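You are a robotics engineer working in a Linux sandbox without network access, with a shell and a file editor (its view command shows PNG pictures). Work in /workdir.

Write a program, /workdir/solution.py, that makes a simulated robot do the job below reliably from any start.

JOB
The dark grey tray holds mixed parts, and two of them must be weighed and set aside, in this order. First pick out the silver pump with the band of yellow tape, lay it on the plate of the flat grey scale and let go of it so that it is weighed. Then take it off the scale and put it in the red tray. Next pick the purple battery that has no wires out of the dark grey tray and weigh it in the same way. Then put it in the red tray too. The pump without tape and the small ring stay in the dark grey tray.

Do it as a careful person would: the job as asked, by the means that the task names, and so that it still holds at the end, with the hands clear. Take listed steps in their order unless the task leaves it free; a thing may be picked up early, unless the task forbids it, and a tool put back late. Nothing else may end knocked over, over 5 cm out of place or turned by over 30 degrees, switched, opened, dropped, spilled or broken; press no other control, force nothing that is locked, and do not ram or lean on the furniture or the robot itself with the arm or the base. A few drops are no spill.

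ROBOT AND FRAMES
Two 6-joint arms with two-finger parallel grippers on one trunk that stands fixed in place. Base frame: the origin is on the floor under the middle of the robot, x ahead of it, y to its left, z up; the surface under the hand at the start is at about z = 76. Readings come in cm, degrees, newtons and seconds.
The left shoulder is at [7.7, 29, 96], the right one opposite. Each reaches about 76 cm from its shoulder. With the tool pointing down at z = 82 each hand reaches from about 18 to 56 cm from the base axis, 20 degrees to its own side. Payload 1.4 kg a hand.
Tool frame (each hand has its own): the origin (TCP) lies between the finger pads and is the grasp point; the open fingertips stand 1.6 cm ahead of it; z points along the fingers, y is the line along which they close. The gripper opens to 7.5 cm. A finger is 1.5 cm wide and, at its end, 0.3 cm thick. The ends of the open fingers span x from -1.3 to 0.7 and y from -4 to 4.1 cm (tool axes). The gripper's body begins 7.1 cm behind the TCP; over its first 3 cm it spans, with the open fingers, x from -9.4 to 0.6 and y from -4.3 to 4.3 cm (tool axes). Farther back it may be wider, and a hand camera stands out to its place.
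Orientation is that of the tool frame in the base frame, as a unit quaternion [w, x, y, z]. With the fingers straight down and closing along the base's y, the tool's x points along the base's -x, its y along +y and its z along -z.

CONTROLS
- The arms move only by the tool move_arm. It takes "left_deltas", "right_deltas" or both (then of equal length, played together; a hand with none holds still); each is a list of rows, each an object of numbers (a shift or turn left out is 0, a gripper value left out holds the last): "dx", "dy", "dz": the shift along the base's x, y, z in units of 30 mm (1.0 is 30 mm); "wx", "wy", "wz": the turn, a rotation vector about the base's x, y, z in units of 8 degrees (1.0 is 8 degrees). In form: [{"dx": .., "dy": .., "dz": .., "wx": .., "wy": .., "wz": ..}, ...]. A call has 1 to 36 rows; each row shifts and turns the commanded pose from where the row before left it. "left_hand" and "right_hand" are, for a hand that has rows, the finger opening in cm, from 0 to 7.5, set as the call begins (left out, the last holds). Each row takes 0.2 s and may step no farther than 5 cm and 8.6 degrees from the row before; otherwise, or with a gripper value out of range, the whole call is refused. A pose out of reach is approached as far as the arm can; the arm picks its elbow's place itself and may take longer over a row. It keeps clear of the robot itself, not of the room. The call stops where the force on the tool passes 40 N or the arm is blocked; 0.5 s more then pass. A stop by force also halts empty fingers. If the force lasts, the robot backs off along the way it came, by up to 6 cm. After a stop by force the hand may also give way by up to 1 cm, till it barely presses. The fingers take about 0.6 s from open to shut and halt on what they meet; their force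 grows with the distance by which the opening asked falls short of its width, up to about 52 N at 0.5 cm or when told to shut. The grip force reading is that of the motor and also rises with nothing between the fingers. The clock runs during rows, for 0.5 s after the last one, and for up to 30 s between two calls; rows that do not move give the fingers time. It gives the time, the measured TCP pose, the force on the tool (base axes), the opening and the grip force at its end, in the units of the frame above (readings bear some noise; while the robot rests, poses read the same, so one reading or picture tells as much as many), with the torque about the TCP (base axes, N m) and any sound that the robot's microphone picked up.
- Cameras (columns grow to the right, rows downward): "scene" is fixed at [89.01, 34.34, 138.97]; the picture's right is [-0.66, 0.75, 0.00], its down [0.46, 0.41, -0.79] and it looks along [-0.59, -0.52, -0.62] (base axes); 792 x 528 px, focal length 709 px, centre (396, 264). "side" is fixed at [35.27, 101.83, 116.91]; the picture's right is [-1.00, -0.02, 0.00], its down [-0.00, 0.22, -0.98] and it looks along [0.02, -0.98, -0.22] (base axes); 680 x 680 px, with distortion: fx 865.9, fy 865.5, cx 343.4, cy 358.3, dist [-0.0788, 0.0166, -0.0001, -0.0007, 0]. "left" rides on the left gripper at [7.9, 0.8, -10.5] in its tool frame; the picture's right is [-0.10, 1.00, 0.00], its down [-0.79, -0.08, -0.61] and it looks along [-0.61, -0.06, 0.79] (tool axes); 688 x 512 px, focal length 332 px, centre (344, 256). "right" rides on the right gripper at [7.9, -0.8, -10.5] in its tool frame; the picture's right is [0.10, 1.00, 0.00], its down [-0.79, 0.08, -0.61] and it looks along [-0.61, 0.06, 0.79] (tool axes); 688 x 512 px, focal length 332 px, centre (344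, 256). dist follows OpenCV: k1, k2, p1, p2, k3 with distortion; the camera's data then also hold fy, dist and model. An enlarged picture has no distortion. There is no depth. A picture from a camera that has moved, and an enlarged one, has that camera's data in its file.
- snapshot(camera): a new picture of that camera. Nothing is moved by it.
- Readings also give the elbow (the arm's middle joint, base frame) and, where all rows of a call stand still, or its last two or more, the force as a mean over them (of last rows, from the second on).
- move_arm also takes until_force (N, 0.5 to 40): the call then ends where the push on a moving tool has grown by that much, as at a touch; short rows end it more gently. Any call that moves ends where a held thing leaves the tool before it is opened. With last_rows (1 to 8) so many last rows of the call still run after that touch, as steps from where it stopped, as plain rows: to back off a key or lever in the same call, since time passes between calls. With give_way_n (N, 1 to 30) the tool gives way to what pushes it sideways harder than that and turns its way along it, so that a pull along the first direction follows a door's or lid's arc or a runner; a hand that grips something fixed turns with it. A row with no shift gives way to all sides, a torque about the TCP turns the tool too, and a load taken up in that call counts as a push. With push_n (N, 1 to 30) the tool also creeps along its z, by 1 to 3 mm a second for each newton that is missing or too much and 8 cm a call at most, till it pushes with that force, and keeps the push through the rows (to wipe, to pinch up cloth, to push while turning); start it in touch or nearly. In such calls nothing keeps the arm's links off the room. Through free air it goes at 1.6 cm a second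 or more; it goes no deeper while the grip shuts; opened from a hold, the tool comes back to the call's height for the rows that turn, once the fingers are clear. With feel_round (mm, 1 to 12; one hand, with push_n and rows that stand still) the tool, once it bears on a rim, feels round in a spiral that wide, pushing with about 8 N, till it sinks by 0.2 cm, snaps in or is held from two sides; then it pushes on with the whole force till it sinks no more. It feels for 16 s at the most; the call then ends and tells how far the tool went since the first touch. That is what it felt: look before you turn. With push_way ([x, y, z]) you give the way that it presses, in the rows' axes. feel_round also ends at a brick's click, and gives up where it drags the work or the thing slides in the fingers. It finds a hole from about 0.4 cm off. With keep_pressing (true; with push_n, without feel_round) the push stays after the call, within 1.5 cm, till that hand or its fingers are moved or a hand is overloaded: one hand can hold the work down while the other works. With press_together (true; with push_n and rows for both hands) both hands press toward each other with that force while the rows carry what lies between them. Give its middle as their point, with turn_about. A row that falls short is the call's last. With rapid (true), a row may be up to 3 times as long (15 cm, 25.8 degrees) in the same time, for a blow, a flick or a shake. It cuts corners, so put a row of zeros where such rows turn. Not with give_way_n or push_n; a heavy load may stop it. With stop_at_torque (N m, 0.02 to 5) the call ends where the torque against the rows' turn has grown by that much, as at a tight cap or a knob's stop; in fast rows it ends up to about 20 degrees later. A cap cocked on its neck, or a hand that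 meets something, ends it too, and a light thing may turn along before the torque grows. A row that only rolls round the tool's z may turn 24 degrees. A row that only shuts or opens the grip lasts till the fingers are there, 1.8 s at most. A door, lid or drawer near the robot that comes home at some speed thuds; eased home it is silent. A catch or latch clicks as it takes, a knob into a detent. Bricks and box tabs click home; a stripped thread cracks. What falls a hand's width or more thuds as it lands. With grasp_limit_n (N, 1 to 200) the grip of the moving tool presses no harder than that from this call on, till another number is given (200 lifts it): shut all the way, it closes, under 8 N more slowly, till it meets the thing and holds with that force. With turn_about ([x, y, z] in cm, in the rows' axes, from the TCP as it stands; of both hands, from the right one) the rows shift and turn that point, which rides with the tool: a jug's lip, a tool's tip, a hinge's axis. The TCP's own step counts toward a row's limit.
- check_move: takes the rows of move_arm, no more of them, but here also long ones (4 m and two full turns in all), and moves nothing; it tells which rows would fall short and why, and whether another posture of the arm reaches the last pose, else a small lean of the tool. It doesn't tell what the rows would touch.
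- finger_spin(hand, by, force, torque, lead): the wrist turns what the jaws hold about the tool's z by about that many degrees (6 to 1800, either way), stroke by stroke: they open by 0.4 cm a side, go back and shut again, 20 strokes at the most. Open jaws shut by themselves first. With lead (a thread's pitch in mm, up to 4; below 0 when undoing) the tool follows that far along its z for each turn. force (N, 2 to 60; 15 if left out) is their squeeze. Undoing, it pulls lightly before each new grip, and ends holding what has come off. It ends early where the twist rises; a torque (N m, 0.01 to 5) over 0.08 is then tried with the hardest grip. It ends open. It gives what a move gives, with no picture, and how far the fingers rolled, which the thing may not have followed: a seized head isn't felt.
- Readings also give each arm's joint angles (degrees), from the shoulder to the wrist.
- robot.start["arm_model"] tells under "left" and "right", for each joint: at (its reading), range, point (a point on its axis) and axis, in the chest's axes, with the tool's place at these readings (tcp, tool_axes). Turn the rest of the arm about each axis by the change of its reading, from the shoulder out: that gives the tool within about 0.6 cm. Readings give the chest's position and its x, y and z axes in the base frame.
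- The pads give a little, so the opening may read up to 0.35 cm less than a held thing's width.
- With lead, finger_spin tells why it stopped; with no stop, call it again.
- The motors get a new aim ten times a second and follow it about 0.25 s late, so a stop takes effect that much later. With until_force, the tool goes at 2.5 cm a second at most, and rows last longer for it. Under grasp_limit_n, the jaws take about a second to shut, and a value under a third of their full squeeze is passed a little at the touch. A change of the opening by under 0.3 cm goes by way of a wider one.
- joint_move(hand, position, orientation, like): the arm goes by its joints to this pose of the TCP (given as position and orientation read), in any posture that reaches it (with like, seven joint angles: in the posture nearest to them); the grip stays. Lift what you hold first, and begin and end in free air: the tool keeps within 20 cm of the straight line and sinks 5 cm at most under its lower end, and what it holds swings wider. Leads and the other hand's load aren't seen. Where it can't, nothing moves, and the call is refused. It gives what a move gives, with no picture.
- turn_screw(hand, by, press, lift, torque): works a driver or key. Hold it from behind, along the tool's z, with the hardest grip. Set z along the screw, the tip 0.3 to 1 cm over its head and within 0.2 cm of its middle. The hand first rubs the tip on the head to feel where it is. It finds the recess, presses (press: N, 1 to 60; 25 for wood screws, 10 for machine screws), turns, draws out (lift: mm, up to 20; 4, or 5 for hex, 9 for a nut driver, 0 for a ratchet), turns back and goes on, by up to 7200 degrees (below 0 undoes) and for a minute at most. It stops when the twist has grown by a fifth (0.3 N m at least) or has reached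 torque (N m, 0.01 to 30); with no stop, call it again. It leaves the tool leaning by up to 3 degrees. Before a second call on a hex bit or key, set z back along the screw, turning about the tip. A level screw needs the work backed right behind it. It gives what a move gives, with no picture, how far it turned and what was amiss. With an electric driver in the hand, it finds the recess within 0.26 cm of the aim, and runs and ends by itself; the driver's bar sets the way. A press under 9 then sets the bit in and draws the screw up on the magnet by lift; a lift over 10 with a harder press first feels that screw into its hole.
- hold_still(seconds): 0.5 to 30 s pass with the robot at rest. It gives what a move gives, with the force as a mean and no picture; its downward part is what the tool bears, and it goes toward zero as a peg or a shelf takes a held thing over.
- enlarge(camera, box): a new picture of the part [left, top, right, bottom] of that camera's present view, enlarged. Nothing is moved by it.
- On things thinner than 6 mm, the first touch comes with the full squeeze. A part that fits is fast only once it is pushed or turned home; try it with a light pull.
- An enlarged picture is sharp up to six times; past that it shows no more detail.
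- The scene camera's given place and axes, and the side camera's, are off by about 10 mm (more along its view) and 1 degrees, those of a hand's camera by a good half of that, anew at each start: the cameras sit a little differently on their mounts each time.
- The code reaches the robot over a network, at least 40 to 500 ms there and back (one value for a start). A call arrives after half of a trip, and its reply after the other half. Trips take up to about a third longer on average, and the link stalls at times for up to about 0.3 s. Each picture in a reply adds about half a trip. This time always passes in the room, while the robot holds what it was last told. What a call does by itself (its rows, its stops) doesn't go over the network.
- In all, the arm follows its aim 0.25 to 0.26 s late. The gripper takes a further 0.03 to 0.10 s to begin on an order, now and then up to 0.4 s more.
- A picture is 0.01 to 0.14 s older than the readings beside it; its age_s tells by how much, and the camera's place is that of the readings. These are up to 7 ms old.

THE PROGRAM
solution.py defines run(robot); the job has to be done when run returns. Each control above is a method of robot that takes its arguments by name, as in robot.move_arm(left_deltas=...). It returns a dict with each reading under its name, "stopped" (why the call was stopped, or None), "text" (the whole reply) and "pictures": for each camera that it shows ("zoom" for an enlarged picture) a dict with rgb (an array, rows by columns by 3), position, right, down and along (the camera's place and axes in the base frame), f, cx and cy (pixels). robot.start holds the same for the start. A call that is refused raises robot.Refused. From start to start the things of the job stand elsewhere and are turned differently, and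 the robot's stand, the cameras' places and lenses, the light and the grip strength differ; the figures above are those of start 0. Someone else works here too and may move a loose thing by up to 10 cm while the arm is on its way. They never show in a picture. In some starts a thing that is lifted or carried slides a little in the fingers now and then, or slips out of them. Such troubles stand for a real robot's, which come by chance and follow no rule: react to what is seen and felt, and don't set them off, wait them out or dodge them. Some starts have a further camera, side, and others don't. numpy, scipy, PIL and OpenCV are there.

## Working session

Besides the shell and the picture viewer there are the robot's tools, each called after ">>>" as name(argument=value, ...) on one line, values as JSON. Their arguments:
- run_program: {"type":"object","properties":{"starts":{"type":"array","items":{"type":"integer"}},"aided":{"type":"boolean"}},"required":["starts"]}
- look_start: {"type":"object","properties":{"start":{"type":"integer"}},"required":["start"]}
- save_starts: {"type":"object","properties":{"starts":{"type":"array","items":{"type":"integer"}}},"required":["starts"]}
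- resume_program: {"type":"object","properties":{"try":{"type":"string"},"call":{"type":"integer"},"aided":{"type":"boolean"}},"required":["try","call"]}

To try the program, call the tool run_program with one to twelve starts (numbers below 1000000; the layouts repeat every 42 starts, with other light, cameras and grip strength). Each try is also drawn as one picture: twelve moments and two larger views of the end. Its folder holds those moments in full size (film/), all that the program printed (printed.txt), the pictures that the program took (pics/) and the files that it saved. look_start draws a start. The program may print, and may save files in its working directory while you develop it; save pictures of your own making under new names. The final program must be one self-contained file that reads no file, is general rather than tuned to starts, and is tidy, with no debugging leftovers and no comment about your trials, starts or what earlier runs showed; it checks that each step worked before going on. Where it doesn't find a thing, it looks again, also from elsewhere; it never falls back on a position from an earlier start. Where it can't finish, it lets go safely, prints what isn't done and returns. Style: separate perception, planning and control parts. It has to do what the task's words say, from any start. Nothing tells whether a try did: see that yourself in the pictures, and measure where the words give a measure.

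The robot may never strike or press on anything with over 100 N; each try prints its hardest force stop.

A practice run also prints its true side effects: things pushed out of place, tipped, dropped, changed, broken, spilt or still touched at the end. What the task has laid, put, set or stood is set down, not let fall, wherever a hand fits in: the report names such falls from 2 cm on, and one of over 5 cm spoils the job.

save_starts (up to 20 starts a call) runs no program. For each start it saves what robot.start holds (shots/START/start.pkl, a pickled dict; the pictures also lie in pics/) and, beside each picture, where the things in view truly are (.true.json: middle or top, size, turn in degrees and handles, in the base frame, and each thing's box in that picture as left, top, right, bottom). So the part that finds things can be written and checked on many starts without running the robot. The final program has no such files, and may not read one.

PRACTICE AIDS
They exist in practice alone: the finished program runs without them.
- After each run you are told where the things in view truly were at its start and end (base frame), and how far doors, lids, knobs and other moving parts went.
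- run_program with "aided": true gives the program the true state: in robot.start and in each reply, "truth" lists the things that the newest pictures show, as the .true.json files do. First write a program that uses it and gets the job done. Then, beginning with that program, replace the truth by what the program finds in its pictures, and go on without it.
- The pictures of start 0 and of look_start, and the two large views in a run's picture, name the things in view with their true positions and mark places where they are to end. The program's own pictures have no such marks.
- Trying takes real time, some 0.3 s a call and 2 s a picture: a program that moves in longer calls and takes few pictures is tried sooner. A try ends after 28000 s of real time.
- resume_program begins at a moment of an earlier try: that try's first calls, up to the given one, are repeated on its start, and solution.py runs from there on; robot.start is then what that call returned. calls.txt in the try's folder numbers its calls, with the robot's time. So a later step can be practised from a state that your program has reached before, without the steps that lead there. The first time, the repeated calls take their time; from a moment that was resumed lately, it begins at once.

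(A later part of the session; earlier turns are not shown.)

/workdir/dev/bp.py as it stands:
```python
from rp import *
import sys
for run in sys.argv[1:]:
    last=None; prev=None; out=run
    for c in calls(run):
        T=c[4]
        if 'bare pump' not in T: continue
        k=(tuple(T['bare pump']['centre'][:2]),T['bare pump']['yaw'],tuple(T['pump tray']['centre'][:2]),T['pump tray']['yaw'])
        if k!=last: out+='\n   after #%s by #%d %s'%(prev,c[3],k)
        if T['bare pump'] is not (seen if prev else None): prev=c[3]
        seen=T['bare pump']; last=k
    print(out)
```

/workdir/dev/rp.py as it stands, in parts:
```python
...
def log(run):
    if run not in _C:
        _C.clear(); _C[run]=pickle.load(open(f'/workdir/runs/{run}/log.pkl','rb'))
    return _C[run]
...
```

>>> run_program(starts=[0,4,8,10,13,15,17,21,25,26,27,28], aided=true)

```text
start 0: the program ran to its end; ended at 386 s after 266 calls; force stops 0; side effects: none; picture: runs/022_start0/film.png
truly, at the start (base frame, cm): yellow-taped pump middle [45.0, 9.5, 77.5], turned -4.0 degrees; bench scale pan top [54.8, -5.0, 77.8], turned -90.0 degrees; reject tray middle [53.4, -25.7, 78.0], turned 158.0 degrees; bare battery cell middle [50.4, 11.9, 77.0], turned -89.0 degrees; bare pump middle [44.4, 14.6, 77.5], turned 0.0 degrees; bench scale tare button middle [44.4, -10.5, 77.9], slid to -0.0 (shut 0.0, open 0.2); pump tray middle [45.0, 12.0, 78.0], turned -90.0 degrees; spare bottle collar middle [50.6, 16.1, 77.1], turned -90.0 degrees; bench scale middle [53.0, -5.0, 76.9], turned -90.0 degrees; charger power switch middle [57.6, 25.0, 80.5], turned to 0.0 degrees (shut 0.0, open 90.0); charger contact slide middle [64.0, 33.6, 81.4], slid to 1.6 (shut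 0.0, open 1.6)
truly, at the end (base frame, cm): yellow-taped pump middle [52.4, -24.9, 77.5], turned 68.0 degrees; bench scale pan top [54.8, -5.0, 77.8], turned -90.0 degrees; reject tray middle [53.4, -25.7, 78.0], turned 158.0 degrees; bare battery cell middle [54.7, -29.0, 77.0], turned -112.0 degrees; tester vent valve middle [57.6, 46.3, 80.9], turned to 0.0 degrees (shut 0.0, open 90.0); bare pump middle [44.4, 14.6, 77.5], turned 0.0 degrees; tester run button middle [57.6, 51.7, 80.2], slid to -0.0 (shut 0.0, open 0.3); charger power switch middle [57.6, 25.0, 80.5], turned to 0.0 degrees (shut 0.0, open 90.0); pump tray middle [45.0, 12.0, 78.0], turned -90.0 degrees; spare bottle collar middle [50.6, 16.1, 77.1], turned -90.0 degrees; bench scale tare button middle [44.4, -10.5, 77.9], slid to -0.0 (shut 0.0, open 0.2); charger contact slide middle [64.0, 33.6, 81.4], slid to 1.6 (shut 0.0, open 1.6)
truly, parts that move: bench scale tare button slides from 0 (shut) to 2 (open) mm: -0 at the start, -0 to -0 on the way, -0 at the end; charger power switch turns from 0 (shut) to 90 (open) degrees: 0 at the start, 0 to 0 on the way, 0 at the end; charger contact slide slides from 0 (shut) to 16 (open) mm: 16 at the start, 16 to 16 on the way, 16 at the end; tester vent valve turns from 0 (shut) to 90 (open) degrees: 0 at the start, 0 to 0 on the way, 0 at the end; tester run button slides from 0 (shut) to 3 (open) mm: -0 at the start, -0 to -0 on the way, -0 at the end; red stop button slides from 0 (shut) to 3 (open) mm: -0 at the start, -0 to -0 on the way, -0 at the end; green start button slides from 0 (shut) to 3 (open) mm: -0 at the start, -0 to -0 on the way, -0 at the end; counter zero button slides from 0 (shut) to 3 (open) mm: -0 at the start, -0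 to -0 on the way, -0 at the end

start 4: the program ran to its end; ended at 531 s after 339 calls; force stops 0; side effects: pump was pushed out of place; pump was dropped, not set down; yellow-taped pump was let fall 5 cm into its place; picture: runs/022_start4/film.png
truly, at the start (base frame, cm): yellow-taped pump middle [45.0, 4.5, 77.5], turned -4.0 degrees; bench scale pan top [54.8, -10.0, 77.8], turned -90.0 degrees; reject tray middle [55.9, -29.8, 78.0], turned 141.0 degrees; bare battery cell middle [50.4, 6.9, 77.0], turned -89.0 degrees; bench scale tare button middle [44.4, -15.5, 77.9], slid to -0.0 (shut 0.0, open 0.2); bench scale middle [53.0, -10.0, 76.9], turned -90.0 degrees; tester vent valve middle [57.6, 41.3, 80.9], turned to 0.0 degrees (shut 0.0, open 90.0); pump tray middle [45.0, 7.0, 78.0], turned -90.0 degrees; tester run button middle [57.6, 46.7, 80.2], slid to -0.0 (shut 0.0, open 0.3); bare pump middle [44.4, 9.6, 77.5], turned 0.0 degrees; spare bottle collar middle [50.6, 11.1, 77.1], turned -90.0 degrees; charger power switch middle [57.6, 20.0, 80.5], turned to 0.0 degrees (shut 0.0, open 90.0); charger contact slide middle [64.0, 28.6, 81.4], slid to 1.6 (shut 0.0, open 1.6)
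truly, at the end (base frame, cm): yellow-taped pump middle [46.4, 0.0, 77.2], turned 4.0 degrees; bench scale pan top [54.8, -10.0, 77.8], turned -90.0 degrees; reject tray middle [55.9, -29.8, 78.0], turned 141.0 degrees; bare battery cell middle [50.5, 7.1, 77.0], turned -88.0 degrees; tester vent valve middle [57.6, 41.3, 80.9], turned to 0.0 degrees (shut 0.0, open 90.0); tester run button middle [57.6, 46.7, 80.2], slid to -0.0 (shut 0.0, open 0.3); bench scale tare button middle [44.4, -15.4, 77.9], slid to -0.0 (shut 0.0, open 0.2); charger power switch middle [57.6, 20.0, 80.5], turned to 0.0 degrees (shut 0.0, open 90.0); charger contact slide middle [64.0, 28.6, 81.4], slid to 1.6 (shut 0.0, open 1.6); bare pump middle [44.4, 7.5, 77.5], turned 0.0 degrees; spare bottle collar middle [50.6, 11.3, 77.1], turned -90.0 degrees; pump tray middle [45.1, 7.3, 78.0], turned -89.0 degrees
truly, parts that move: bench scale tare button slides from 0 (shut) to 2 (open) mm: -0 at the start, -0 to -0 on the way, -0 at the end; tester vent valve turns from 0 (shut) to 90 (open) degrees: 0 at the start, 0 to 0 on the way, 0 at the end; tester run button slides from 0 (shut) to 3 (open) mm: -0 at the start, -0 to -0 on the way, -0 at the end; charger power switch turns from 0 (shut) to 90 (open) degrees: 0 at the start, 0 to 0 on the way, 0 at the end; charger contact slide slides from 0 (shut) to 16 (open) mm: 16 at the start, 16 to 16 on the way, 16 at the end; red stop button slides from 0 (shut) to 3 (open) mm: -0 at the start, -0 to -0 on the way, -0 at the end; green start button slides from 0 (shut) to 3 (open) mm: -0 at the start, -0 to -0 on the way, -0 at the end; counter zero button slides from 0 (shut) to 3 (open) mm: -0 at the start, -0 to -0 on the way, -0 at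 the end
Trying anew with the taped pump: stopped in row 9 (right hand): the held thing left the tool; the commanded pose is now the measured one
Trying anew with the taped pump: the fingers met something
Trying anew with the taped pump: the fingers met something
Trying anew with the taped pump: the fingers met something
Trying anew with the taped pump: the fingers met something
Trying anew with the taped pump: the fingers met something
Trying anew with the taped pump: the fingers met something
Trying anew with the taped pump: the fingers met something
Trying anew with the taped pump: the fingers met something
Trying anew with the taped pump: the fingers met something
Stopping: the taped pump could not be brought to the scale
Not done: bringing the taped pump to the scale.
Not done: bringing the taped pump to the red tray.
Not done: bringing the bare battery to the scale.
Not done: bringing the bare battery to the red tray.

start 8: the program ran to its end; ended at 398 s after 292 calls; force stops 0; side effects: pump was pushed out of place; picture: runs/022_start8/film.png
truly, at the start (base frame, cm): yellow-taped pump middle [50.0, 4.5, 77.5], turned -4.0 degrees; bench scale pan top [59.8, -10.0, 77.8], turned -90.0 degrees; reject tray middle [58.2, -38.2, 78.0], turned -85.0 degrees; bare battery cell middle [55.4, 6.9, 77.0], turned -89.0 degrees; bench scale tare button middle [49.4, -15.5, 77.9], slid to -0.0 (shut 0.0, open 0.2); bench scale middle [58.0, -10.0, 76.9], turned -90.0 degrees; tester vent valve middle [62.6, 41.3, 80.9], turned to 0.0 degrees (shut 0.0, open 90.0); tester run button middle [62.6, 46.7, 80.2], slid to -0.0 (shut 0.0, open 0.3); pump tray middle [50.0, 7.0, 78.0], turned -90.0 degrees; bare pump middle [49.4, 9.6,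 77.5], turned 0.0 degrees
truly, at the end (base frame, cm): yellow-taped pump middle [59.0, -37.1, 77.5], turned 2.0 degrees; bench scale pan top [59.8, -10.0, 77.8], turned -90.0 degrees; reject tray middle [58.2, -38.2, 78.0], turned -85.0 degrees; bare battery cell middle [55.9, -40.9, 77.0], turned -176.0 degrees; bench scale tare button middle [49.4, -15.5, 77.9], slid to -0.0 (shut 0.0, open 0.2); tester vent valve middle [62.6, 41.3, 80.9], turned to 0.0 degrees (shut 0.0, open 90.0); tester run button middle [62.6, 46.7, 80.2], slid to -0.0 (shut 0.0, open 0.3); bare pump middle [49.4, 7.6, 77.5], turned 1.0 degrees; charger power switch middle [62.6, 20.0, 80.5], turned to 0.0 degrees (shut 0.0, open 90.0)
truly, parts that move: bench scale tare button slides from 0 (shut) to 2 (open) mm: -0 at the start, -0 to -0 on the way, -0 at the end; tester vent valve turns from 0 (shut) to 90 (open) degrees: 0 at the start, 0 to 0 on the way, 0 at the end; tester run button slides from 0 (shut) to 3 (open) mm: -0 at the start, -0 to -0 on the way, -0 at the end; counter zero button slides from 0 (shut) to 3 (open) mm: -0 at the start, -0 to -0 on the way, -0 at the end; red stop button slides from 0 (shut) to 3 (open) mm: -0 at the start, -0 to -0 on the way, -0 at the end; green start button slides from 0 (shut) to 3 (open) mm: -0 at the start, -0 to -0 on the way, -0 at the end; charger power switch turns from 0 (shut) to 90 (open) degrees: 0 at the start, 0 to 0 on the way, 0 at the end; charger contact slide slides from 0 (shut) to 16 (open) mm: 16 at the start, 16 to 16 on the way, 16 at the end

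start 10: the program ran to its end; ended at 344 s after 261 calls; force stops 0; side effects: none; picture: runs/022_start10/film.png
truly, at the start (base frame, cm): yellow-taped pump middle [45.0, 4.5, 77.5], turned -4.0 degrees; bench scale pan top [54.8, -10.0, 77.8], turned -90.0 degrees; reject tray middle [37.7, -35.3, 78.0], turned -121.0 degrees; bare battery cell middle [50.4, 6.9, 77.0], turned -89.0 degrees; bench scale tare button middle [44.4, -15.5, 77.9], slid to -0.0 (shut 0.0, open 0.2); tester vent valve middle [57.6, 41.3, 80.9], turned to 0.0 degrees (shut 0.0, open 90.0); tester run button middle [57.6, 46.7, 80.2], slid to -0.0 (shut 0.0, open 0.3); bench scale middle [53.0, -10.0, 76.9], turned -90.0 degrees; pump tray middle [45.0, 7.0, 78.0], turned -90.0 degrees; bare pump middle [44.4, 9.6, 77.5], turned 0.0 degrees; charger power switch middle [57.6, 20.0, 80.5], turned to 0.0 degrees (shut 0.0, open 90.0); charger contact slide middle [64.0, 28.6, 81.4], slid to 1.6 (shut 0.0, open 1.6); spare bottle collar middle [50.6, 11.1, 77.1], turned -90.0 degrees
truly, at the end (base frame, cm): yellow-taped pump middle [37.3, -36.6, 77.5], turned -32.0 degrees; bench scale pan top [54.8, -10.0, 77.8], turned -90.0 degrees; reject tray middle [37.7, -35.3, 78.0], turned -121.0 degrees; bare battery cell middle [41.1, -34.6, 77.0], turned 149.0 degrees; tester vent valve middle [57.6, 41.3, 80.9], turned to 0.0 degrees (shut 0.0, open 90.0); tester run button middle [57.6, 46.7, 80.2], slid to -0.0 (shut 0.0, open 0.3); bench scale tare button middle [44.4, -15.5, 77.9], slid to -0.0 (shut 0.0, open 0.2); bare pump middle [44.4, 9.6, 77.5], turned 0.0 degrees; charger power switch middle [57.6, 20.0, 80.5], turned to 0.0 degrees (shut 0.0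, open 90.0); charger contact slide middle [64.0, 28.6, 81.4], slid to 1.6 (shut 0.0, open 1.6); spare bottle collar middle [50.6, 11.1, 77.1], turned -90.0 degrees; pump tray middle [45.0, 7.0, 78.0], turned -90.0 degrees
truly, parts that move: bench scale tare button slides from 0 (shut) to 2 (open) mm: -0 at the start, -0 to -0 on the way, -0 at the end; tester vent valve turns from 0 (shut) to 90 (open) degrees: 0 at the start, 0 to 0 on the way, 0 at the end; tester run button slides from 0 (shut) to 3 (open) mm: -0 at the start, -0 to -0 on the way, -0 at the end; charger power switch turns from 0 (shut) to 90 (open) degrees: 0 at the start, 0 to 0 on the way, 0 at the end; charger contact slide slides from 0 (shut) to 16 (open) mm: 16 at the start, 16 to 16 on the way, 16 at the end; tester clamp slide slides from 0 (shut) to 20 (open) mm: 20 at the start, 20 to 20 on the way, 20 at the end

start 13: the program ran to its end; ended at 384 s after 277 calls; force stops 0; side effects: none; picture: runs/022_start13/film.png
truly, at the start (base frame, cm): yellow-taped pump middle [50.0, 9.5, 77.5], turned -4.0 degrees; bench scale pan top [59.8, -5.0, 77.8], turned -90.0 degrees; reject tray middle [49.8, -27.0, 78.0], turned -14.0 degrees; bare battery cell middle [55.4, 11.9, 77.0], turned -89.0 degrees; bare pump middle [49.4, 14.6, 77.5], turned 0.0 degrees; pump tray middle [50.0, 12.0, 78.0], turned -90.0 degrees; bench scale tare button middle [49.4, -10.5, 77.9], slid to -0.0 (shut 0.0, open 0.2); spare bottle collar middle [55.6, 16.1, 77.1], turned -90.0 degrees; bench scale middle [58.0, -5.0, 76.9], turned -90.0 degrees; charger power switch middle [62.6, 25.0, 80.5], turned to 0.0 degrees (shut 0.0, open 90.0)
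truly, at the end (base frame, cm): yellow-taped pump middle [48.6, -26.3, 77.5], turned 74.0 degrees; bench scale pan top [59.8, -5.0, 77.8], turned -90.0 degrees; reject tray middle [49.8, -27.0, 78.0], turned -14.0 degrees; bare battery cell middle [51.6, -30.1, 77.0], turned 75.0 degrees; bare pump middle [49.4, 14.6, 77.5], turned 0.0 degrees; tester vent valve middle [62.6, 46.3, 80.9], turned to 0.0 degrees (shut 0.0, open 90.0); tester run button middle [62.6, 51.7, 80.2], slid to -0.0 (shut 0.0, open 0.3); pump tray middle [50.0, 12.0, 78.0], turned -90.0 degrees; bench scale tare button middle [49.4, -10.5, 77.9], slid to -0.0 (shut 0.0, open 0.2); charger power switch middle [62.6, 25.0, 80.5], turned to 0.0 degrees (shut 0.0, open 90.0); spare bottle collar middle [55.6, 16.1, 77.1], turned -90.0 degrees
truly, parts that move: bench scale tare button slides from 0 (shut) to 2 (open) mm: -0 at the start, -0 to -0 on the way, -0 at the end; charger power switch turns from 0 (shut) to 90 (open) degrees: 0 at the start, 0 to 0 on the way, 0 at the end; tester vent valve turns from 0 (shut) to 90 (open) degrees: 0 at the start, 0 to 0 on the way, 0 at the end; tester run button slides from 0 (shut) to 3 (open) mm: -0 at the start, -0 to -0 on the way, -0 at the end; charger contact slide slides from 0 (shut) to 16 (open) mm: 16 at the start, 16 to 16 on the way, 16 at the end; red stop button slides from 0 (shut) to 3 (open) mm: -0 at the start, -0 to -0 on the way, -0 at the end

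start 15: the program ran to its end; ended at 347 s after 272 calls; force stops 0; side effects: none; picture: runs/022_start15/film.png
truly, at the start (base frame, cm): yellow-taped pump middle [45.0, 9.5, 77.5], turned -4.0 degrees; bench scale pan top [54.8, -5.0, 77.8], turned -90.0 degrees; reject tray middle [44.0, -24.5, 78.0], turned -43.0 degrees; bare battery cell middle [50.4, 11.9, 77.0], turned -89.0 degrees; bench scale tare button middle [44.4, -10.5, 77.9], slid to -0.0 (shut 0.0, open 0.2); bench scale middle [53.0, -5.0, 76.9], turned -90.0 degrees; tester vent valve middle [57.6, 46.3, 80.9], turned to 0.0 degrees (shut 0.0, open 90.0); tester run button middle [57.6, 51.7, 80.2], slid to -0.0 (shut 0.0, open 0.3); pump tray middle [45.0, 12.0, 78.0], turned -90.0 degrees; bare pump middle [44.4, 14.6, 77.5], turned 0.0 degrees; charger power switch middle [57.6, 25.0, 80.5], turned to 0.0 degrees (shut 0.0, open 90.0); charger contact slide middle [64.0, 33.6, 81.4], slid to 1.6 (shut 0.0, open 1.6); spare bottle collar middle [50.6, 16.1, 77.1], turned -90.0 degrees; tester clamp slide middle [65.2, 61.4, 81.9], slid to 2.0 (shut 0.0, open 2.0)
truly, at the end (base frame, cm): yellow-taped pump middle [43.8, -23.3, 77.5], turned 47.0 degrees; bench scale pan top [54.8, -5.0, 77.8], turned -90.0 degrees; reject tray middle [44.0, -24.5, 78.0], turned -43.0 degrees; bare battery cell middle [43.8, -28.3, 77.0], turned -133.0 degrees; tester vent valve middle [57.6, 46.3, 80.9], turned to 0.0 degrees (shut 0.0, open 90.0); tester run button middle [57.6, 51.7, 80.2], slid to -0.0 (shut 0.0, open 0.3); bare pump middle [44.4, 14.6, 77.5], turned 0.0 degrees; charger power switch middle [57.6, 25.0, 80.5], turned to 0.0 degrees (shut 0.0, open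 90.0); pump tray middle [45.0, 12.0, 78.0], turned -90.0 degrees; bench scale tare button middle [44.4, -10.5, 77.9], slid to -0.0 (shut 0.0, open 0.2); charger contact slide middle [64.0, 33.6, 81.4], slid to 1.6 (shut 0.0, open 1.6)
truly, parts that move: bench scale tare button slides from 0 (shut) to 2 (open) mm: -0 at the start, -0 to -0 on the way, -0 at the end; tester vent valve turns from 0 (shut) to 90 (open) degrees: 0 at the start, 0 to 0 on the way, 0 at the end; tester run button slides from 0 (shut) to 3 (open) mm: -0 at the start, -0 to -0 on the way, -0 at the end; charger power switch turns from 0 (shut) to 90 (open) degrees: 0 at the start, 0 to 0 on the way, 0 at the end; charger contact slide slides from 0 (shut) to 16 (open) mm: 16 at the start, 16 to 16 on the way, 16 at the end; tester clamp slide slides from 0 (shut) to 20 (open) mm: 20 at the start, 20 to 20 on the way, 20 at the end

start 17: the program ran to its end; ended at 458 s after 303 calls; force stops 0; side effects: none; picture: runs/022_start17/film.png
truly, at the start (base frame, cm): yellow-taped pump middle [45.0, 4.5, 77.5], turned -4.0 degrees; bench scale pan top [54.8, -10.0, 77.8], turned -90.0 degrees; reject tray middle [43.4, -37.2, 78.0], turned 13.0 degrees; bare battery cell middle [50.4, 6.9, 77.0], turned -89.0 degrees; bench scale tare button middle [44.4, -15.5, 77.9], slid to -0.0 (shut 0.0, open 0.2); bench scale middle [53.0, -10.0, 76.9], turned -90.0 degrees; tester vent valve middle [57.6, 41.3, 80.9], turned to 0.0 degrees (shut 0.0, open 90.0); tester run button middle [57.6, 46.7, 80.2], slid to -0.0 (shut 0.0, open 0.3); pump tray middle [45.0, 7.0, 78.0], turned -90.0 degrees; charger power switch middle [57.6, 20.0, 80.5], turned to 0.0 degrees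 (shut 0.0, open 90.0); bare pump middle [44.4, 9.6, 77.5], turned 0.0 degrees; charger contact slide middle [64.0, 28.6, 81.4], slid to 1.6 (shut 0.0, open 1.6); tester clamp slide middle [65.2, 56.4, 81.9], slid to 2.0 (shut 0.0, open 2.0); spare bottle collar middle [50.6, 11.1, 77.1], turned -90.0 degrees; laid-out set's intake weight middle [69.9, -20.8, 76.7], turned 90.0 degrees
truly, at the end (base frame, cm): yellow-taped pump middle [42.2, -37.9, 77.5], turned -78.0 degrees; bench scale pan top [54.8, -10.0, 77.8], turned -90.0 degrees; reject tray middle [43.4, -37.2, 78.0], turned 13.0 degrees; bare battery cell middle [46.3, -39.2, 77.0], turned 102.0 degrees; tester vent valve middle [57.6, 41.3, 80.9], turned to 0.0 degrees (shut 0.0, open 90.0); tester run button middle [57.6, 46.7, 80.2], slid to -0.0 (shut 0.0, open 0.3); bench scale tare button middle [44.4, -15.5, 77.9], slid to -0.0 (shut 0.0, open 0.2); bare pump middle [44.4, 9.6, 77.5], turned 0.0 degrees; charger power switch middle [57.6, 20.0, 80.5], turned to 0.0 degrees (shut 0.0, open 90.0); charger contact slide middle [64.0, 28.6, 81.4], slid to 1.6 (shut 0.0, open 1.6); spare bottle collar middle [50.6, 11.1, 77.1], turned -90.0 degrees; pump tray middle [45.0, 7.0, 78.0], turned -90.0 degrees; tester clamp slide middle [65.2, 56.4, 81.9], slid to 2.0 (shut 0.0, open 2.0)
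truly, parts that move: bench scale tare button slides from 0 (shut) to 2 (open) mm: -0 at the start, -0 to -0 on the way, -0 at the end; tester vent valve turns from 0 (shut) to 90 (open) degrees: 0 at the start, 0 to 0 on the way, 0 at the end; tester run button slides from 0 (shut) to 3 (open) mm: -0 at the start, -0 to -0 on the way, -0 at the end; charger power switch turns from 0 (shut) to 90 (open) degrees: 0 at the start, 0 to 0 on the way, 0 at the end; charger contact slide slides from 0 (shut) to 16 (open) mm: 16 at the start, 16 to 16 on the way, 16 at the end; tester clamp slide slides from 0 (shut) to 20 (open) mm: 20 at the start, 20 to 20 on the way, 20 at the end; green start button slides from 0 (shut) to 3 (open) mm: -0 at the start, -0 to -0 on the way, -0 at the end

start 21: the program ran to its end; ended at 467 s after 278 calls; force stops 0; side effects: none; picture: runs/022_start21/film.png
truly, at the start (base frame, cm): yellow-taped pump middle [50.0, 9.5, 77.5], turned -4.0 degrees; bench scale pan top [59.8, -5.0, 77.8], turned -90.0 degrees; reject tray middle [59.9, -31.1, 78.0], turned 46.0 degrees; bare battery cell middle [55.4, 11.9, 77.0], turned -89.0 degrees; bench scale tare button middle [49.4, -10.5, 77.9], slid to -0.0 (shut 0.0, open 0.2); bench scale middle [58.0, -5.0, 76.9], turned -90.0 degrees; pump tray middle [50.0, 12.0, 78.0], turned -90.0 degrees; bare pump middle [49.4, 14.6, 77.5], turned 0.0 degrees; tester vent valve middle [62.6, 46.3, 80.9], turned to 0.0 degrees (shut 0.0, open 90.0); tester run button middle [62.6, 51.7, 80.2], slid to -0.0 (shut 0.0, open 0.3)
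truly, at the end (base frame, cm): yellow-taped pump middle [58.8, -31.9, 77.5], turned 135.0 degrees; bench scale pan top [59.8, -5.0, 77.8], turned -90.0 degrees; reject tray middle [59.9, -31.1, 78.0], turned 46.0 degrees; bare battery cell middle [60.8, -28.4, 77.0], turned -44.0 degrees; bare pump middle [49.4, 14.6, 77.5], turned 0.0 degrees; tester vent valve middle [62.6, 46.3, 80.9], turned to 0.0 degrees (shut 0.0, open 90.0); tester run button middle [62.6, 51.7, 80.2], slid to -0.0 (shut 0.0, open 0.3); bench scale tare button middle [49.4, -10.5, 77.9], slid to -0.0 (shut 0.0, open 0.2); pump tray middle [50.0, 12.0, 78.0], turned -90.0 degrees; charger power switch middle [62.6, 25.0, 80.5], turned to 0.0 degrees (shut 0.0, open 90.0); spare bottle collar middle [55.6, 16.1, 77.1], turned -90.0 degrees
truly, parts that move: bench scale tare button slides from 0 (shut) to 2 (open) mm: -0 at the start, -0 to -0 on the way, -0 at the end; tester vent valve turns from 0 (shut) to 90 (open) degrees: 0 at the start, 0 to 0 on the way, 0 at the end; tester run button slides from 0 (shut) to 3 (open) mm: -0 at the start, -0 to -0 on the way, -0 at the end; charger power switch turns from 0 (shut) to 90 (open) degrees: 0 at the start, 0 to 0 on the way, 0 at the end; counter zero button slides from 0 (shut) to 3 (open) mm: -0 at the start, -0 to -0 on the way, -0 at the end; red stop button slides from 0 (shut) to 3 (open) mm: -0 at the start, -0 to -0 on the way, -0 at the end; green start button slides from 0 (shut) to 3 (open) mm: -0 at the start, -0 to -0 on the way, -0 at the end; charger contact slide slides from 0 (shut) to 16 (open) mm: 16 at the start, 16 to 16 on the way, 16 at the end
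Trying anew with the taped pump: it is not where it was

start 25: the program ran to its end; ended at 401 s after 282 calls; force stops 0; side effects: none; picture: runs/022_start25/film.png
truly, at the start (base frame, cm): yellow-taped pump middle [50.0, 4.5, 77.5], turned -4.0 degrees; bench scale pan top [59.8, -10.0, 77.8], turned -90.0 degrees; reject tray middle [48.7, -38.8, 78.0], turned -157.0 degrees; bare battery cell middle [55.4, 6.9, 77.0], turned -89.0 degrees; bench scale tare button middle [49.4, -15.5, 77.9], slid to -0.0 (shut 0.0, open 0.2); bench scale middle [58.0, -10.0, 76.9], turned -90.0 degrees; pump tray middle [50.0, 7.0, 78.0], turned -90.0 degrees; tester vent valve middle [62.6, 41.3, 80.9], turned to 0.0 degrees (shut 0.0, open 90.0); bare pump middle [49.4, 9.6, 77.5], turned 0.0 degrees; tester run button middle [62.6, 46.7, 80.2], slid to -0.0 (shut 0.0, open 0.3); spare bottle collar middle [55.6, 11.1, 77.1], turned -90.0 degrees; charger power switch middle [62.6, 20.0, 80.5], turned to 0.0 degrees (shut 0.0, open 90.0)
truly, at the end (base frame, cm): yellow-taped pump middle [47.3, -40.0, 77.5], turned -67.0 degrees; bench scale pan top [59.8, -10.0, 77.8], turned -90.0 degrees; reject tray middle [48.7, -38.8, 78.0], turned -157.0 degrees; bare battery cell middle [49.9, -35.8, 77.0], turned -52.0 degrees; bench scale tare button middle [49.4, -15.5, 77.9], slid to -0.0 (shut 0.0, open 0.2); bare pump middle [49.4, 9.6, 77.5], turned 0.0 degrees
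truly, parts that move: bench scale tare button slides from 0 (shut) to 2 (open) mm: -0 at the start, -0 to -0 on the way, -0 at the end; tester vent valve turns from 0 (shut) to 90 (open) degrees: 0 at the start, 0 to 0 on the way, 0 at the end; tester run button slides from 0 (shut) to 3 (open) mm: -0 at the start, -0 to -0 on the way, -0 at the end; charger power switch turns from 0 (shut) to 90 (open) degrees: 0 at the start, 0 to 0 on the way, 0 at the end; red stop button slides from 0 (shut) to 3 (open) mm: -0 at the start, -0 to -0 on the way, -0 at the end; counter zero button slides from 0 (shut) to 3 (open) mm: -0 at the start, -0 to -0 on the way, -0 at the end; charger contact slide slides from 0 (shut) to 16 (open) mm: 16 at the start, 16 to 16 on the way, 16 at the end
Trying anew with the taped pump: it is not where it was

start 26: the program ran to its end; ended at 392 s after 297 calls; force stops 0; side effects: none; picture: runs/022_start26/film.png
truly, at the start (base frame, cm): yellow-taped pump middle [50.0, 4.5, 77.5], turned -4.0 degrees; bench scale pan top [59.8, -10.0, 77.8], turned -90.0 degrees; reject tray middle [37.3, -33.6, 78.0], turned -117.0 degrees; bare battery cell middle [55.4, 6.9, 77.0], turned -89.0 degrees; bench scale tare button middle [49.4, -15.5, 77.9], slid to -0.0 (shut 0.0, open 0.2); tester vent valve middle [62.6, 41.3, 80.9], turned to 0.0 degrees (shut 0.0, open 90.0); tester run button middle [62.6, 46.7, 80.2], slid to -0.0 (shut 0.0, open 0.3); bench scale middle [58.0, -10.0, 76.9], turned -90.0 degrees; pump tray middle [50.0, 7.0, 78.0], turned -90.0 degrees; bare pump middle [49.4, 9.6, 77.5], turned 0.0 degrees
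truly, at the end (base frame, cm): yellow-taped pump middle [37.1, -35.0, 77.5], turned -27.0 degrees; bench scale pan top [59.8, -10.0, 77.8], turned -90.0 degrees; reject tray middle [37.3, -33.6, 78.0], turned -117.0 degrees; bare battery cell middle [36.0, -30.1, 77.0], turned 152.0 degrees; tester vent valve middle [62.6, 41.3, 80.9], turned to 0.0 degrees (shut 0.0, open 90.0); bench scale tare button middle [49.4, -15.5, 77.9], slid to -0.0 (shut 0.0, open 0.2); tester run button middle [62.6, 46.7, 80.2], slid to -0.0 (shut 0.0, open 0.3); bare pump middle [49.4, 9.6, 77.5], turned 0.0 degrees
truly, parts that move: bench scale tare button slides from 0 (shut) to 2 (open) mm: -0 at the start, -0 to -0 on the way, -0 at the end; tester vent valve turns from 0 (shut) to 90 (open) degrees: 0 at the start, 0 to 0 on the way, 0 at the end; tester run button slides from 0 (shut) to 3 (open) mm: -0 at the start, -0 to -0 on the way, -0 at the end; charger power switch turns from 0 (shut) to 90 (open) degrees: 0 at the start, 0 to 0 on the way, 0 at the end; charger contact slide slides from 0 (shut) to 16 (open) mm: 16 at the start, 16 to 16 on the way, 16 at the end

start 27: the program ran to its end; ended at 400 s after 279 calls; force stops 0; side effects: none; picture: runs/022_start27/film.png
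truly, at the start (base frame, cm): yellow-taped pump middle [50.0, 9.5, 77.5], turned -4.0 degrees; bench scale pan top [59.8, -5.0, 77.8], turned -90.0 degrees; reject tray middle [41.0, -30.3, 78.0], turned -131.0 degrees; bare battery cell middle [55.4, 11.9, 77.0], turned -89.0 degrees; bench scale tare button middle [49.4, -10.5, 77.9], slid to -0.0 (shut 0.0, open 0.2); bench scale middle [58.0, -5.0, 76.9], turned -90.0 degrees; pump tray middle [50.0, 12.0, 78.0], turned -90.0 degrees; bare pump middle [49.4, 14.6, 77.5], turned 0.0 degrees; tester vent valve middle [62.6, 46.3, 80.9], turned to 0.0 degrees (shut 0.0, open 90.0); tester run button middle [62.6, 51.7, 80.2], slid to -0.0 (shut 0.0, open 0.3); spare bottle collar middle [55.6, 16.1, 77.1], turned -90.0 degrees; charger power switch middle [62.6, 25.0, 80.5], turned to 0.0 degrees (shut 0.0, open 90.0)
truly, at the end (base frame, cm): yellow-taped pump middle [38.9, -33.6, 77.5], turned -42.0 degrees; bench scale pan top [59.8, -5.0, 77.8], turned -90.0 degrees; reject tray middle [41.0, -30.3, 78.0], turned -131.0 degrees; bare battery cell middle [44.4, -30.2, 77.0], turned -41.0 degrees; bare pump middle [49.4, 14.6, 77.5], turned 0.0 degrees; tester vent valve middle [62.6, 46.3, 80.9], turned to 0.0 degrees (shut 0.0, open 90.0); tester run button middle [62.6, 51.7, 80.2], slid to -0.0 (shut 0.0, open 0.3); pump tray middle [50.0, 12.0, 78.0], turned -90.0 degrees; charger power switch middle [62.6, 25.0, 80.5], turned to 0.0 degrees (shut 0.0, open 90.0); bench scale tare button middle [49.4, -10.5, 77.9], slid to -0.0 (shut 0.0, open 0.2); spare bottle collar middle [55.6, 16.1, 77.1], turned -90.0 degrees
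truly, parts that move: bench scale tare button slides from 0 (shut) to 2 (open) mm: -0 at the start, -0 to -0 on the way, -0 at the end; tester vent valve turns from 0 (shut) to 90 (open) degrees: 0 at the start, 0 to 0 on the way, 0 at the end; tester run button slides from 0 (shut) to 3 (open) mm: -0 at the start, -0 to -0 on the way, -0 at the end; charger power switch turns from 0 (shut) to 90 (open) degrees: 0 at the start, 0 to 0 on the way, 0 at the end; charger contact slide slides from 0 (shut) to 16 (open) mm: 16 at the start, 16 to 16 on the way, 16 at the end
Trying anew with the bare battery: it is not where it was

start 28: the program ran to its end; ended at 455 s after 282 calls; force stops 0; side effects: none; picture: runs/022_start28/film.png
truly, at the start (base frame, cm): yellow-taped pump middle [45.0, 9.5, 77.5], turned -4.0 degrees; bench scale pan top [54.8, -5.0, 77.8], turned -90.0 degrees; reject tray middle [46.9, -25.0, 78.0], turned 132.0 degrees; bare battery cell middle [50.4, 11.9, 77.0], turned -89.0 degrees; bare pump middle [44.4, 14.6, 77.5], turned 0.0 degrees; pump tray middle [45.0, 12.0, 78.0], turned -90.0 degrees; bench scale tare button middle [44.4, -10.5, 77.9], slid to -0.0 (shut 0.0, open 0.2); spare bottle collar middle [50.6, 16.1, 77.1], turned -90.0 degrees; bench scale middle [53.0, -5.0, 76.9], turned -90.0 degrees; charger power switch middle [57.6, 25.0, 80.5], turned to 0.0 degrees (shut 0.0, open 90.0); charger contact slide middle [64.0, 33.6, 81.4], slid to 1.6 (shut 0.0, open 1.6)
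truly, at the end (base frame, cm): yellow-taped pump middle [46.7, -23.9, 77.5], turned 42.0 degrees; bench scale pan top [54.8, -5.0, 77.8], turned -90.0 degrees; reject tray middle [46.9, -25.0, 78.0], turned 132.0 degrees; bare battery cell middle [47.0, -28.5, 77.0], turned -138.0 degrees; tester vent valve middle [57.6, 46.3, 80.9], turned to 0.0 degrees (shut 0.0, open 90.0); tester run button middle [57.6, 51.7, 80.2], slid to -0.0 (shut 0.0, open 0.3); bare pump middle [44.4, 14.6, 77.5], turned 0.0 degrees; charger power switch middle [57.6, 25.0, 80.5], turned to 0.0 degrees (shut 0.0, open 90.0); bench scale tare button middle [44.4, -10.5, 77.9], slid to -0.0 (shut 0.0, open 0.2); pump tray middle [45.0, 12.0, 78.0], turned -90.0 degrees; spare bottle collar middle [50.6, 16.1, 77.1], turned -90.0 degrees; charger contact slide middle [64.0, 33.6, 81.4], slid to 1.6 (shut 0.0, open 1.6)
truly, parts that move: bench scale tare button slides from 0 (shut) to 2 (open) mm: -0 at the start, -0 to -0 on the way, -0 at the end; charger power switch turns from 0 (shut) to 90 (open) degrees: 0 at the start, 0 to 0 on the way, 0 at the end; charger contact slide slides from 0 (shut) to 16 (open) mm: 16 at the start, 16 to 16 on the way, 16 at the end; tester vent valve turns from 0 (shut) to 90 (open) degrees: 0 at the start, 0 to 0 on the way, 0 at the end; tester run button slides from 0 (shut) to 3 (open) mm: -0 at the start, -0 to -0 on the way, -0 at the end
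```

```bash
cd /workdir/dev; python3 bp.py 022_start8 022_start4 | head -12; python3 sk.py v 022; cat > tl.sh <<'EOF'
#!/bin/bash
# tl.sh run t0 t1 width
awk -v a=$2 -v b=$3 '$1>=a && $1<=b' /workdir/runs/$1/log.txt | sed -E "s/\('yellow'/(Y/; s/\('bare b'/(B/; s/\('bare p'/(P/; s/dark grey tray/dark/; s/ p-?0\.0\)/)/g; s/ 76\.00//g; s/ +/ /g" | cut -c1-${4:-170}
EOF
chmod +x tl.sh; grep -n 'PLAN grasp' ../runs/022_start8/log.txt | cut -c1-200
```

```text
022_start8
   after #None by #2 ((49.4, 9.6), 0.0, (50.0, 7.0), -90.0)
   after #170 by #189 ((49.4, 7.6), 1.0, (50.0, 7.0), -90.0)
022_start4
   after #None by #2 ((44.4, 9.6), 0.0, (45.0, 7.0), -90.0)
   after #53 by #61 ((44.4, 9.7), 0.0, (45.1, 7.2), -89.0)
   after #103 by #118 ((44.4, 7.4), 0.0, (45.1, 7.2), -89.0)
   after #289 by #304 ((44.4, 7.5), 0.0, (45.1, 7.3), -90.0)
022_start0 [-0.12 -0.13 -0.20 -0.18] [ 0.54  0.27  0.10  0.06]
022_start10 [ 0.11  0.05  0.12  0.18] [ 0.42  0.43  0.32  0.01]
022_start13 [-0.11 -0.13 -0.13 -0.16] [ 0.37  0.26  0.26  0.02]
022_start15 [ 0.01 -0.05 -0.05 -0.10 -0.08] [ 0.46  0.27  0.26  0.11  0.03]
022_start17 [ 0.03 -0.04  0.04  0.04  0.09  0.23] [ 0.49  0.48  0.21  0.21  0.09 -0.18]
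022_start21 [-0.16 -0.15 -0.07  0.11  0.20  0.22  0.18] [ 0.32  0.19  0.13  0.10  0.13  0.13  0.01]
022_start25 [ 0.00 -0.02 -0.02  0.05  0.07  0.11  0.08] [ 0.40  0.31  0.31  0.29  0.20  0.20  0.05]
022_start26 [ 0.20  0.31  0.27  0.12  0.10  0.13  0.11 -0.03] [ 0.90  0.77  0.49  0.28  0.21  0.21  0.20  0.00]
022_start27 [ 0.16  0.25  0.30  0.24  0.12  0.07  0.10  0.11] [ 0.83  0.82  0.75  0.49  0.27  0.20  0.10 -0.01]
022_start28 [ 0.01  0.04  0.02  0.02  0.15  0.15  0.04  0.02] [ 0.64  0.50  0.31  0.30  0.31  0.30  0.10  0.06]
022_start8 [-0.13 -0.18 -0.06 -0.06 -0.05 -0.05] [ 0.71  0.54  0.24  0.23  0.13  0.08]
('batt>red', '0.08') 11 mean [ 6.64  0.04  0.03 -0.01  0.10] sd [ 0.07  0.08  0.05] min z -0.10 max across 0.21
('batt>red', '0.15') 11 mean [ 5.82  0.00  0.03  0.07  0.12] sd [ 0.08  0.04  0.07] min z -0.11 max across 0.27
('batt>sca', '0.08') 11 mean [ 6.09 -0.01  0.03  0.01  0.19] sd [ 0.10  0.13  0.07] min z -0.18 max across 0.31
('batt>sca', '0.15') 11 mean [ 6.64  0.03 -0.05  0.03  0.20] sd [ 0.12  0.08  0.08] min z -0.10 max across 0.51
('pump>red', '0.08') 11 mean [ 6.27  0.01  0.01  0.00  0.08] sd [ 0.17  0.03  0.08] min z -0.15 max across 0.13
('pump>red', '0.15') 11 mean [ 7.36  0.10 -0.01  0.06  0.10] sd [ 0.19  0.04  0.08] min z -0.13 max across 0.26
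('pump>sca', '0.08') 21 mean [ 7.10  0.05  0.01  0.32  0.08] sd [ 0.15  0.06  0.34] min z -0.10 max across 0.16
('pump>sca', '0.15') 21 mean [ 6.86  0.13 -0.02  0.10  0.10] sd [ 0.19  0.06  0.04] min z 0.00 max across 0.18
49:  52.3 PLAN grasp taped pump -> scale ('right', '[-0.72 0.11 1.25 yaw0.0 roll-5.0 pitch30.0]', 'open 3.54', array([ 44.37,  63.79,  52.1 ,  46.94, 115.46,  44.35])) 1.3s
142: 131.0 PLAN grasp taped pump -> red tray ('right', '[-0.59 0.11 1.27 yaw0.0 roll-5.0 pitch25.0]', 'open 3.90', array([ 17.32,  60.22,  55.63,  38.75,  89.19, -13.42])) 0.3s
255: 221.1 PLAN grasp bare battery -> scale ('right', '[-0.86 0.46 1.42 yaw0.0 roll-15.0 pitch30.0]', 'open 2.43', array([ 35.67,  69.39,  44.35,  36.76,  74.03, -54.1 ])) 1.6s
358: 308.2 PLAN grasp bare battery -> red tray ('right', '[-1.02 0.00 1.23 yaw-0.0 roll0.0 pitch25.0]', 'open 2.94', array([19.11, 61.34, 54.43, 39.62, 85.57, -9.58])) 0.2s
```

```bash
cd /workdir/dev; ./tl.sh 022_start8 221 275 165 | grep -v 'track pic'
```

```text
 221.1 #151 l 12 [48.60 9.70 88.75 yaw-67.3 roll0.2 pitch15.0] lag [-0.17 -0.18 0.12 0.04 -0.2 0.15] w7.47 g0 F [-1. -0. 0.]
 221.1 detect pic38 dark True 92/69/95 56/64/94 52/81/77 (50.23 7.51 y-0.4) TRUE (50.00 7.00 y0.0) err [ 0. 0. 0.08 1.73 -1.5 0. ] 2.1s
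 221.1 detect_part pic38 bare battery 61/56/100 20/64/100 72/81/100 75/77/100 77/76/100 76/74/100 70/89/84 22/65/77 77/88/85 61/60/100 31/57/100 61/60/100 ('dark', '
 221.1 clutter 2468
 221.1 PLAN grasp bare battery -> scale ('right', '[-0.86 0.46 1.42 yaw0.0 roll-15.0 pitch30.0]', 'open 2.43', array([ 35.67, 69.39, 44.35, 36.76, 74.03, -54.1 ])) 1
 221.1 > park
 230.7 #153 l 14 [27.21 41.01 97.95 yaw-0.5 roll-0.1 pitch-0.1] lag [ 0.21 0.01 -0.05 -0.11 0.1 -0.46] w7.47 g0 F [6. 2. 2.]
 235.5 #154 r 20 [53.06 6.44 86.18 yaw89.5 roll-14.9 pitch29.8] lag [-0.16 -0.23 0.53 -0.17 0.13 -0.47] w2.40 g0 F [-5. -3. -0.]
 235.5 track_part pic39 True 87/91/100 (5.40 -0.16 1.02 y91.3 p0.1) TRUE (5.40 -0.10 1.00 y-89.0)
 235.5 > nudge [53.85 6.02 82.94 yaw92.5 roll-15.0 pitch30.1]
 238.6 #156 r 5 [54.20 6.20 83.35 yaw92.6 roll-15.7 pitch30.5] lag [ 0.07 0.09 0.94 0.34 -0.72 -0.08] w2.40 g0 F [0. 0. 2.]
 238.6 track_part pic40 True 89/94/88 (5.40 -0.19 1.02 y91.1 p0.1) TRUE (5.40 -0.10 1.00 y-89.0)
 238.6 > nudge [53.88 5.72 83.33 yaw91.9 roll-15.0 pitch30.1]
 240.9 #158 r 2 [53.76 5.60 82.61 yaw92.3 roll-14.5 pitch29.7] lag [-0.38 -0.09 -1.23 -0.76 0.92 0.68] w2.40 g0 F [ 1. 2. -2.]
 240.9 track_part pic41 True 89/91/81 (5.40 -0.18 1.02 y91.2 p0.2) TRUE (5.40 -0.10 1.00 y-89.0)
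 240.9 > nudge [54.14 5.73 82.54 yaw92.0 roll-15.0 pitch30.2]
 243.5 #160 r 2 [54.22 5.68 82.81 yaw91.8 roll-15.1 pitch30.3] lag [-0.01 0.02 0.49 -0.05 -0.47 0.4 ] w2.40 g0 F [-4. -2. 0.]
 243.5 track_part pic42 True 89/90/81 (5.40 -0.19 1.02 y91.3 p0.3) TRUE (5.40 -0.10 1.00 y-89.0)
 243.5 > nudge [54.75 5.75 80.04 yaw92.0 roll-15.0 pitch30.3]
 246.3 #162 r 4 [54.65 5.59 80.05 yaw91.6 roll-14.7 pitch30.3] lag [-0.15 -0.13 0.5 0. -0.06 -0.21] w2.40 g0 F [-6. -2. 1.]
 246.3 track_part pic43 True 90/78/55 (5.38 -0.15 1.02 y90.6 p0.3) TRUE (5.40 -0.10 1.00 y-89.0)
 246.3 > sink [54.98 5.81 79.14 yaw91.4 roll-15.0 pitch30.3] 0.15
 248.4 #164 r 1 [54.72 5.64 79.63 yaw91.6 roll-14.6 pitch30.2] lag [-0.2 -0.08 0.41 -0.16 0.08 -0.18] w2.40 g0 F [-7. -4. 1.]
 249.6 #165 r 1 [54.78 5.71 79.56 yaw91.8 roll-14.9 pitch30.3] lag [-0.23 -0.02 0.48 -0.08 -0.22 -0.01] w2.40 g0 F [-14. -8. 1.]
 250.6 #166 r 1 [55.02 5.73 79.48 yaw91.9 roll-15.1 pitch30.3] lag [-0.05 0. 0.51 -0.09 -0.42 0.1 ] w2.40 g0 F [-0. -0. 1.]
 251.6 #167 r 1 [55.01 5.72 79.44 yaw91.8 roll-15.0 pitch30.3] lag [-0.04 -0.01 0.57 -0.07 -0.38 -0.05] w2.40 g0 F [-5. -2. 1.]
 252.6 #168 r 1 [55.01 5.72 79.44 yaw91.8 roll-15.0 pitch30.3] lag [-0.02 -0.01 0.65 -0.07 -0.38 -0.05] w2.40 g0 F [-5. -2. 1.]
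 253.6 #169 r 1 [55.04 5.73 79.21 yaw91.8 roll-14.9 pitch30.3] lag [ 0.02 0. 0.5 -0.08 -0.22 -0.01] w2.40 g0 F [-5. -4. 1.]
 253.6 track_part pic44 True 91/78/45 (5.40 -0.14 1.02 y90.4 p0.3) TRUE (5.40 -0.10 1.00 y-89.0)
 253.6 > sink [55.16 5.84 78.44 yaw91.3 roll-15.0 pitch30.3] 0.08
 255.8 #171 r 1 [55.10 5.69 79.15 yaw91.8 roll-15.1 pitch30.3] lag [ 0.04 -0.04 0.72 -0.07 -0.38 -0.05] w2.40 g0 F [-4. -2. 1.]
 256.7 #172 r 1 [55.20 5.78 78.98 yaw91.7 roll-15.4 pitch30.5] lag [ 0.11 0.05 0.82 0.11 -0.71 -0.04] w2.40 g0 F [-2. -0. 2.]
 257.7 #173 r 1 [55.16 5.73 78.68 yaw91.8 roll-15.1 pitch30.3] lag [ 0.08 0. 0.71 -0.07 -0.38 -0.05] w2.40 g0 F [-2. -1. 1.]
 258.7 #174 r 1 [55.16 5.72 78.67 yaw91.8 roll-15.1 pitch30.3] lag [ 0.08 -0.01 0.77 -0.07 -0.38 -0.05] w2.40 g0 F [-2. -0. 1.]
 259.7 #175 r 1 [55.18 5.75 78.57 yaw91.8 roll-15.2 pitch30.5] lag [ 0.1 0.02 0.75 0.11 -0.56 0. ] w2.40 g0 F [1. 1. 1.]
 260.6 #176 r 1 [55.19 5.73 78.52 yaw91.8 roll-15.2 pitch30.4] lag [ 0.11 0. 0.77 0.02 -0.48 0.02] w2.40 g0 F [-2. 0. 2.]
 262.8 #177 r 5 [55.20 5.75 78.31 yaw91.8 roll-15.3 pitch30.6] lag [ 0.12 0.02 0.56 0.19 -0.63 -0.01] w1.28 g34 F [-6. -4. 1.]
 262.8 WATCH None (Y, [59.0, -37.1, 77.5], 2.0) (B, [55.3, 6.9, 77.0], -90.0) (P, [49.4, 7.6, 77.5], 1.0)
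 262.8 PLAN escape [ 0.01 -0.4 -0. ]
 262.8 > lift_off
 263.9 #179 r 1 [55.31 5.81 78.37 yaw91.7 roll-15.6 pitch30.7] lag [ 0.14 0.02 0.27 0.18 -0.68 -0. ] w1.28 g33 F [2. 1. 1.]
 264.9 #180 r 1 [55.14 5.72 78.35 yaw91.8 roll-15.2 pitch30.4] lag [-0.12 -0.13 -0.1 -0.36 0.09 0.01] w1.28 g34 F [-6. -3. 0.]
 265.9 #181 r 1 [55.18 5.72 78.39 yaw91.8 roll-15.3 pitch30.6] lag [-0.17 -0.19 -0.41 -0.39 0.22 -0.01] w1.28 g34 F [-2. -1. -1.]
 266.9 #182 r 1 [55.17 5.73 78.37 yaw91.8 roll-15.4 pitch30.6] lag [-0.27 -0.24 -0.78 -0.48 0.4 0.05] w1.28 g34 F [ 2. 2. -1.]
 267.9 #183 r 1 [55.15 5.84 78.52 yaw91.8 roll-15.4 pitch30.6] lag [-0.37 -0.18 -0.98 -0.67 0.68 0.05] w1.28 g34 F [-4. -2. -0.]
 269.2 #184 r 1 [55.27 5.90 78.90 yaw91.9 roll-15.5 pitch30.7] lag [-0.34 -0.18 -0.95 -0.77 0.86 0.12] w1.28 g34 F [10. 6. -1.]
 269.2 WATCH None (Y, [59.0, -37.1, 77.5], 2.0) (B, [55.4, 6.9, 77.5], -90.0) (P, [49.4, 7.6, 77.5], 1.0)
 269.2 > nudge [55.21 5.35 79.71 yaw91.8 roll-15.3 pitch30.6] 0.4
 270.9 #186 r 4 [55.45 5.34 79.49 yaw91.9 roll-15.9 pitch30.7] lag [-0.17 -0.13 -1.19 -0.55 0.47 0.12] w1.28 g35 F [ 5. 3. -1.]
 270.9 > nudge [55.45 5.34 84.67 yaw91.9 roll-15.9 pitch30.7]
 273.0 #187 r 7 [55.31 5.24 84.43 yaw91.9 roll-15.3 pitch30.5] lag [-0.31 -0.23 -1.43 -0.83 1.07 0.09] w1.28 g34 F [-0. -1. -2.]
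 273.0 WATCH None (Y, [59.0, -37.1, 77.5], 2.0) (B, [55.4, 6.4, 83.0], -90.0) (P, [49.4, 7.6, 77.5], 1.0)
 273.0 held_part pic45 60/79/100 76/72/100 (-0.64 0.01 -0.14 y0.7 p-21.3)
 273.0 > nudge [55.31 5.24 85.41 yaw91.9 roll-15.3 pitch30.5]
```

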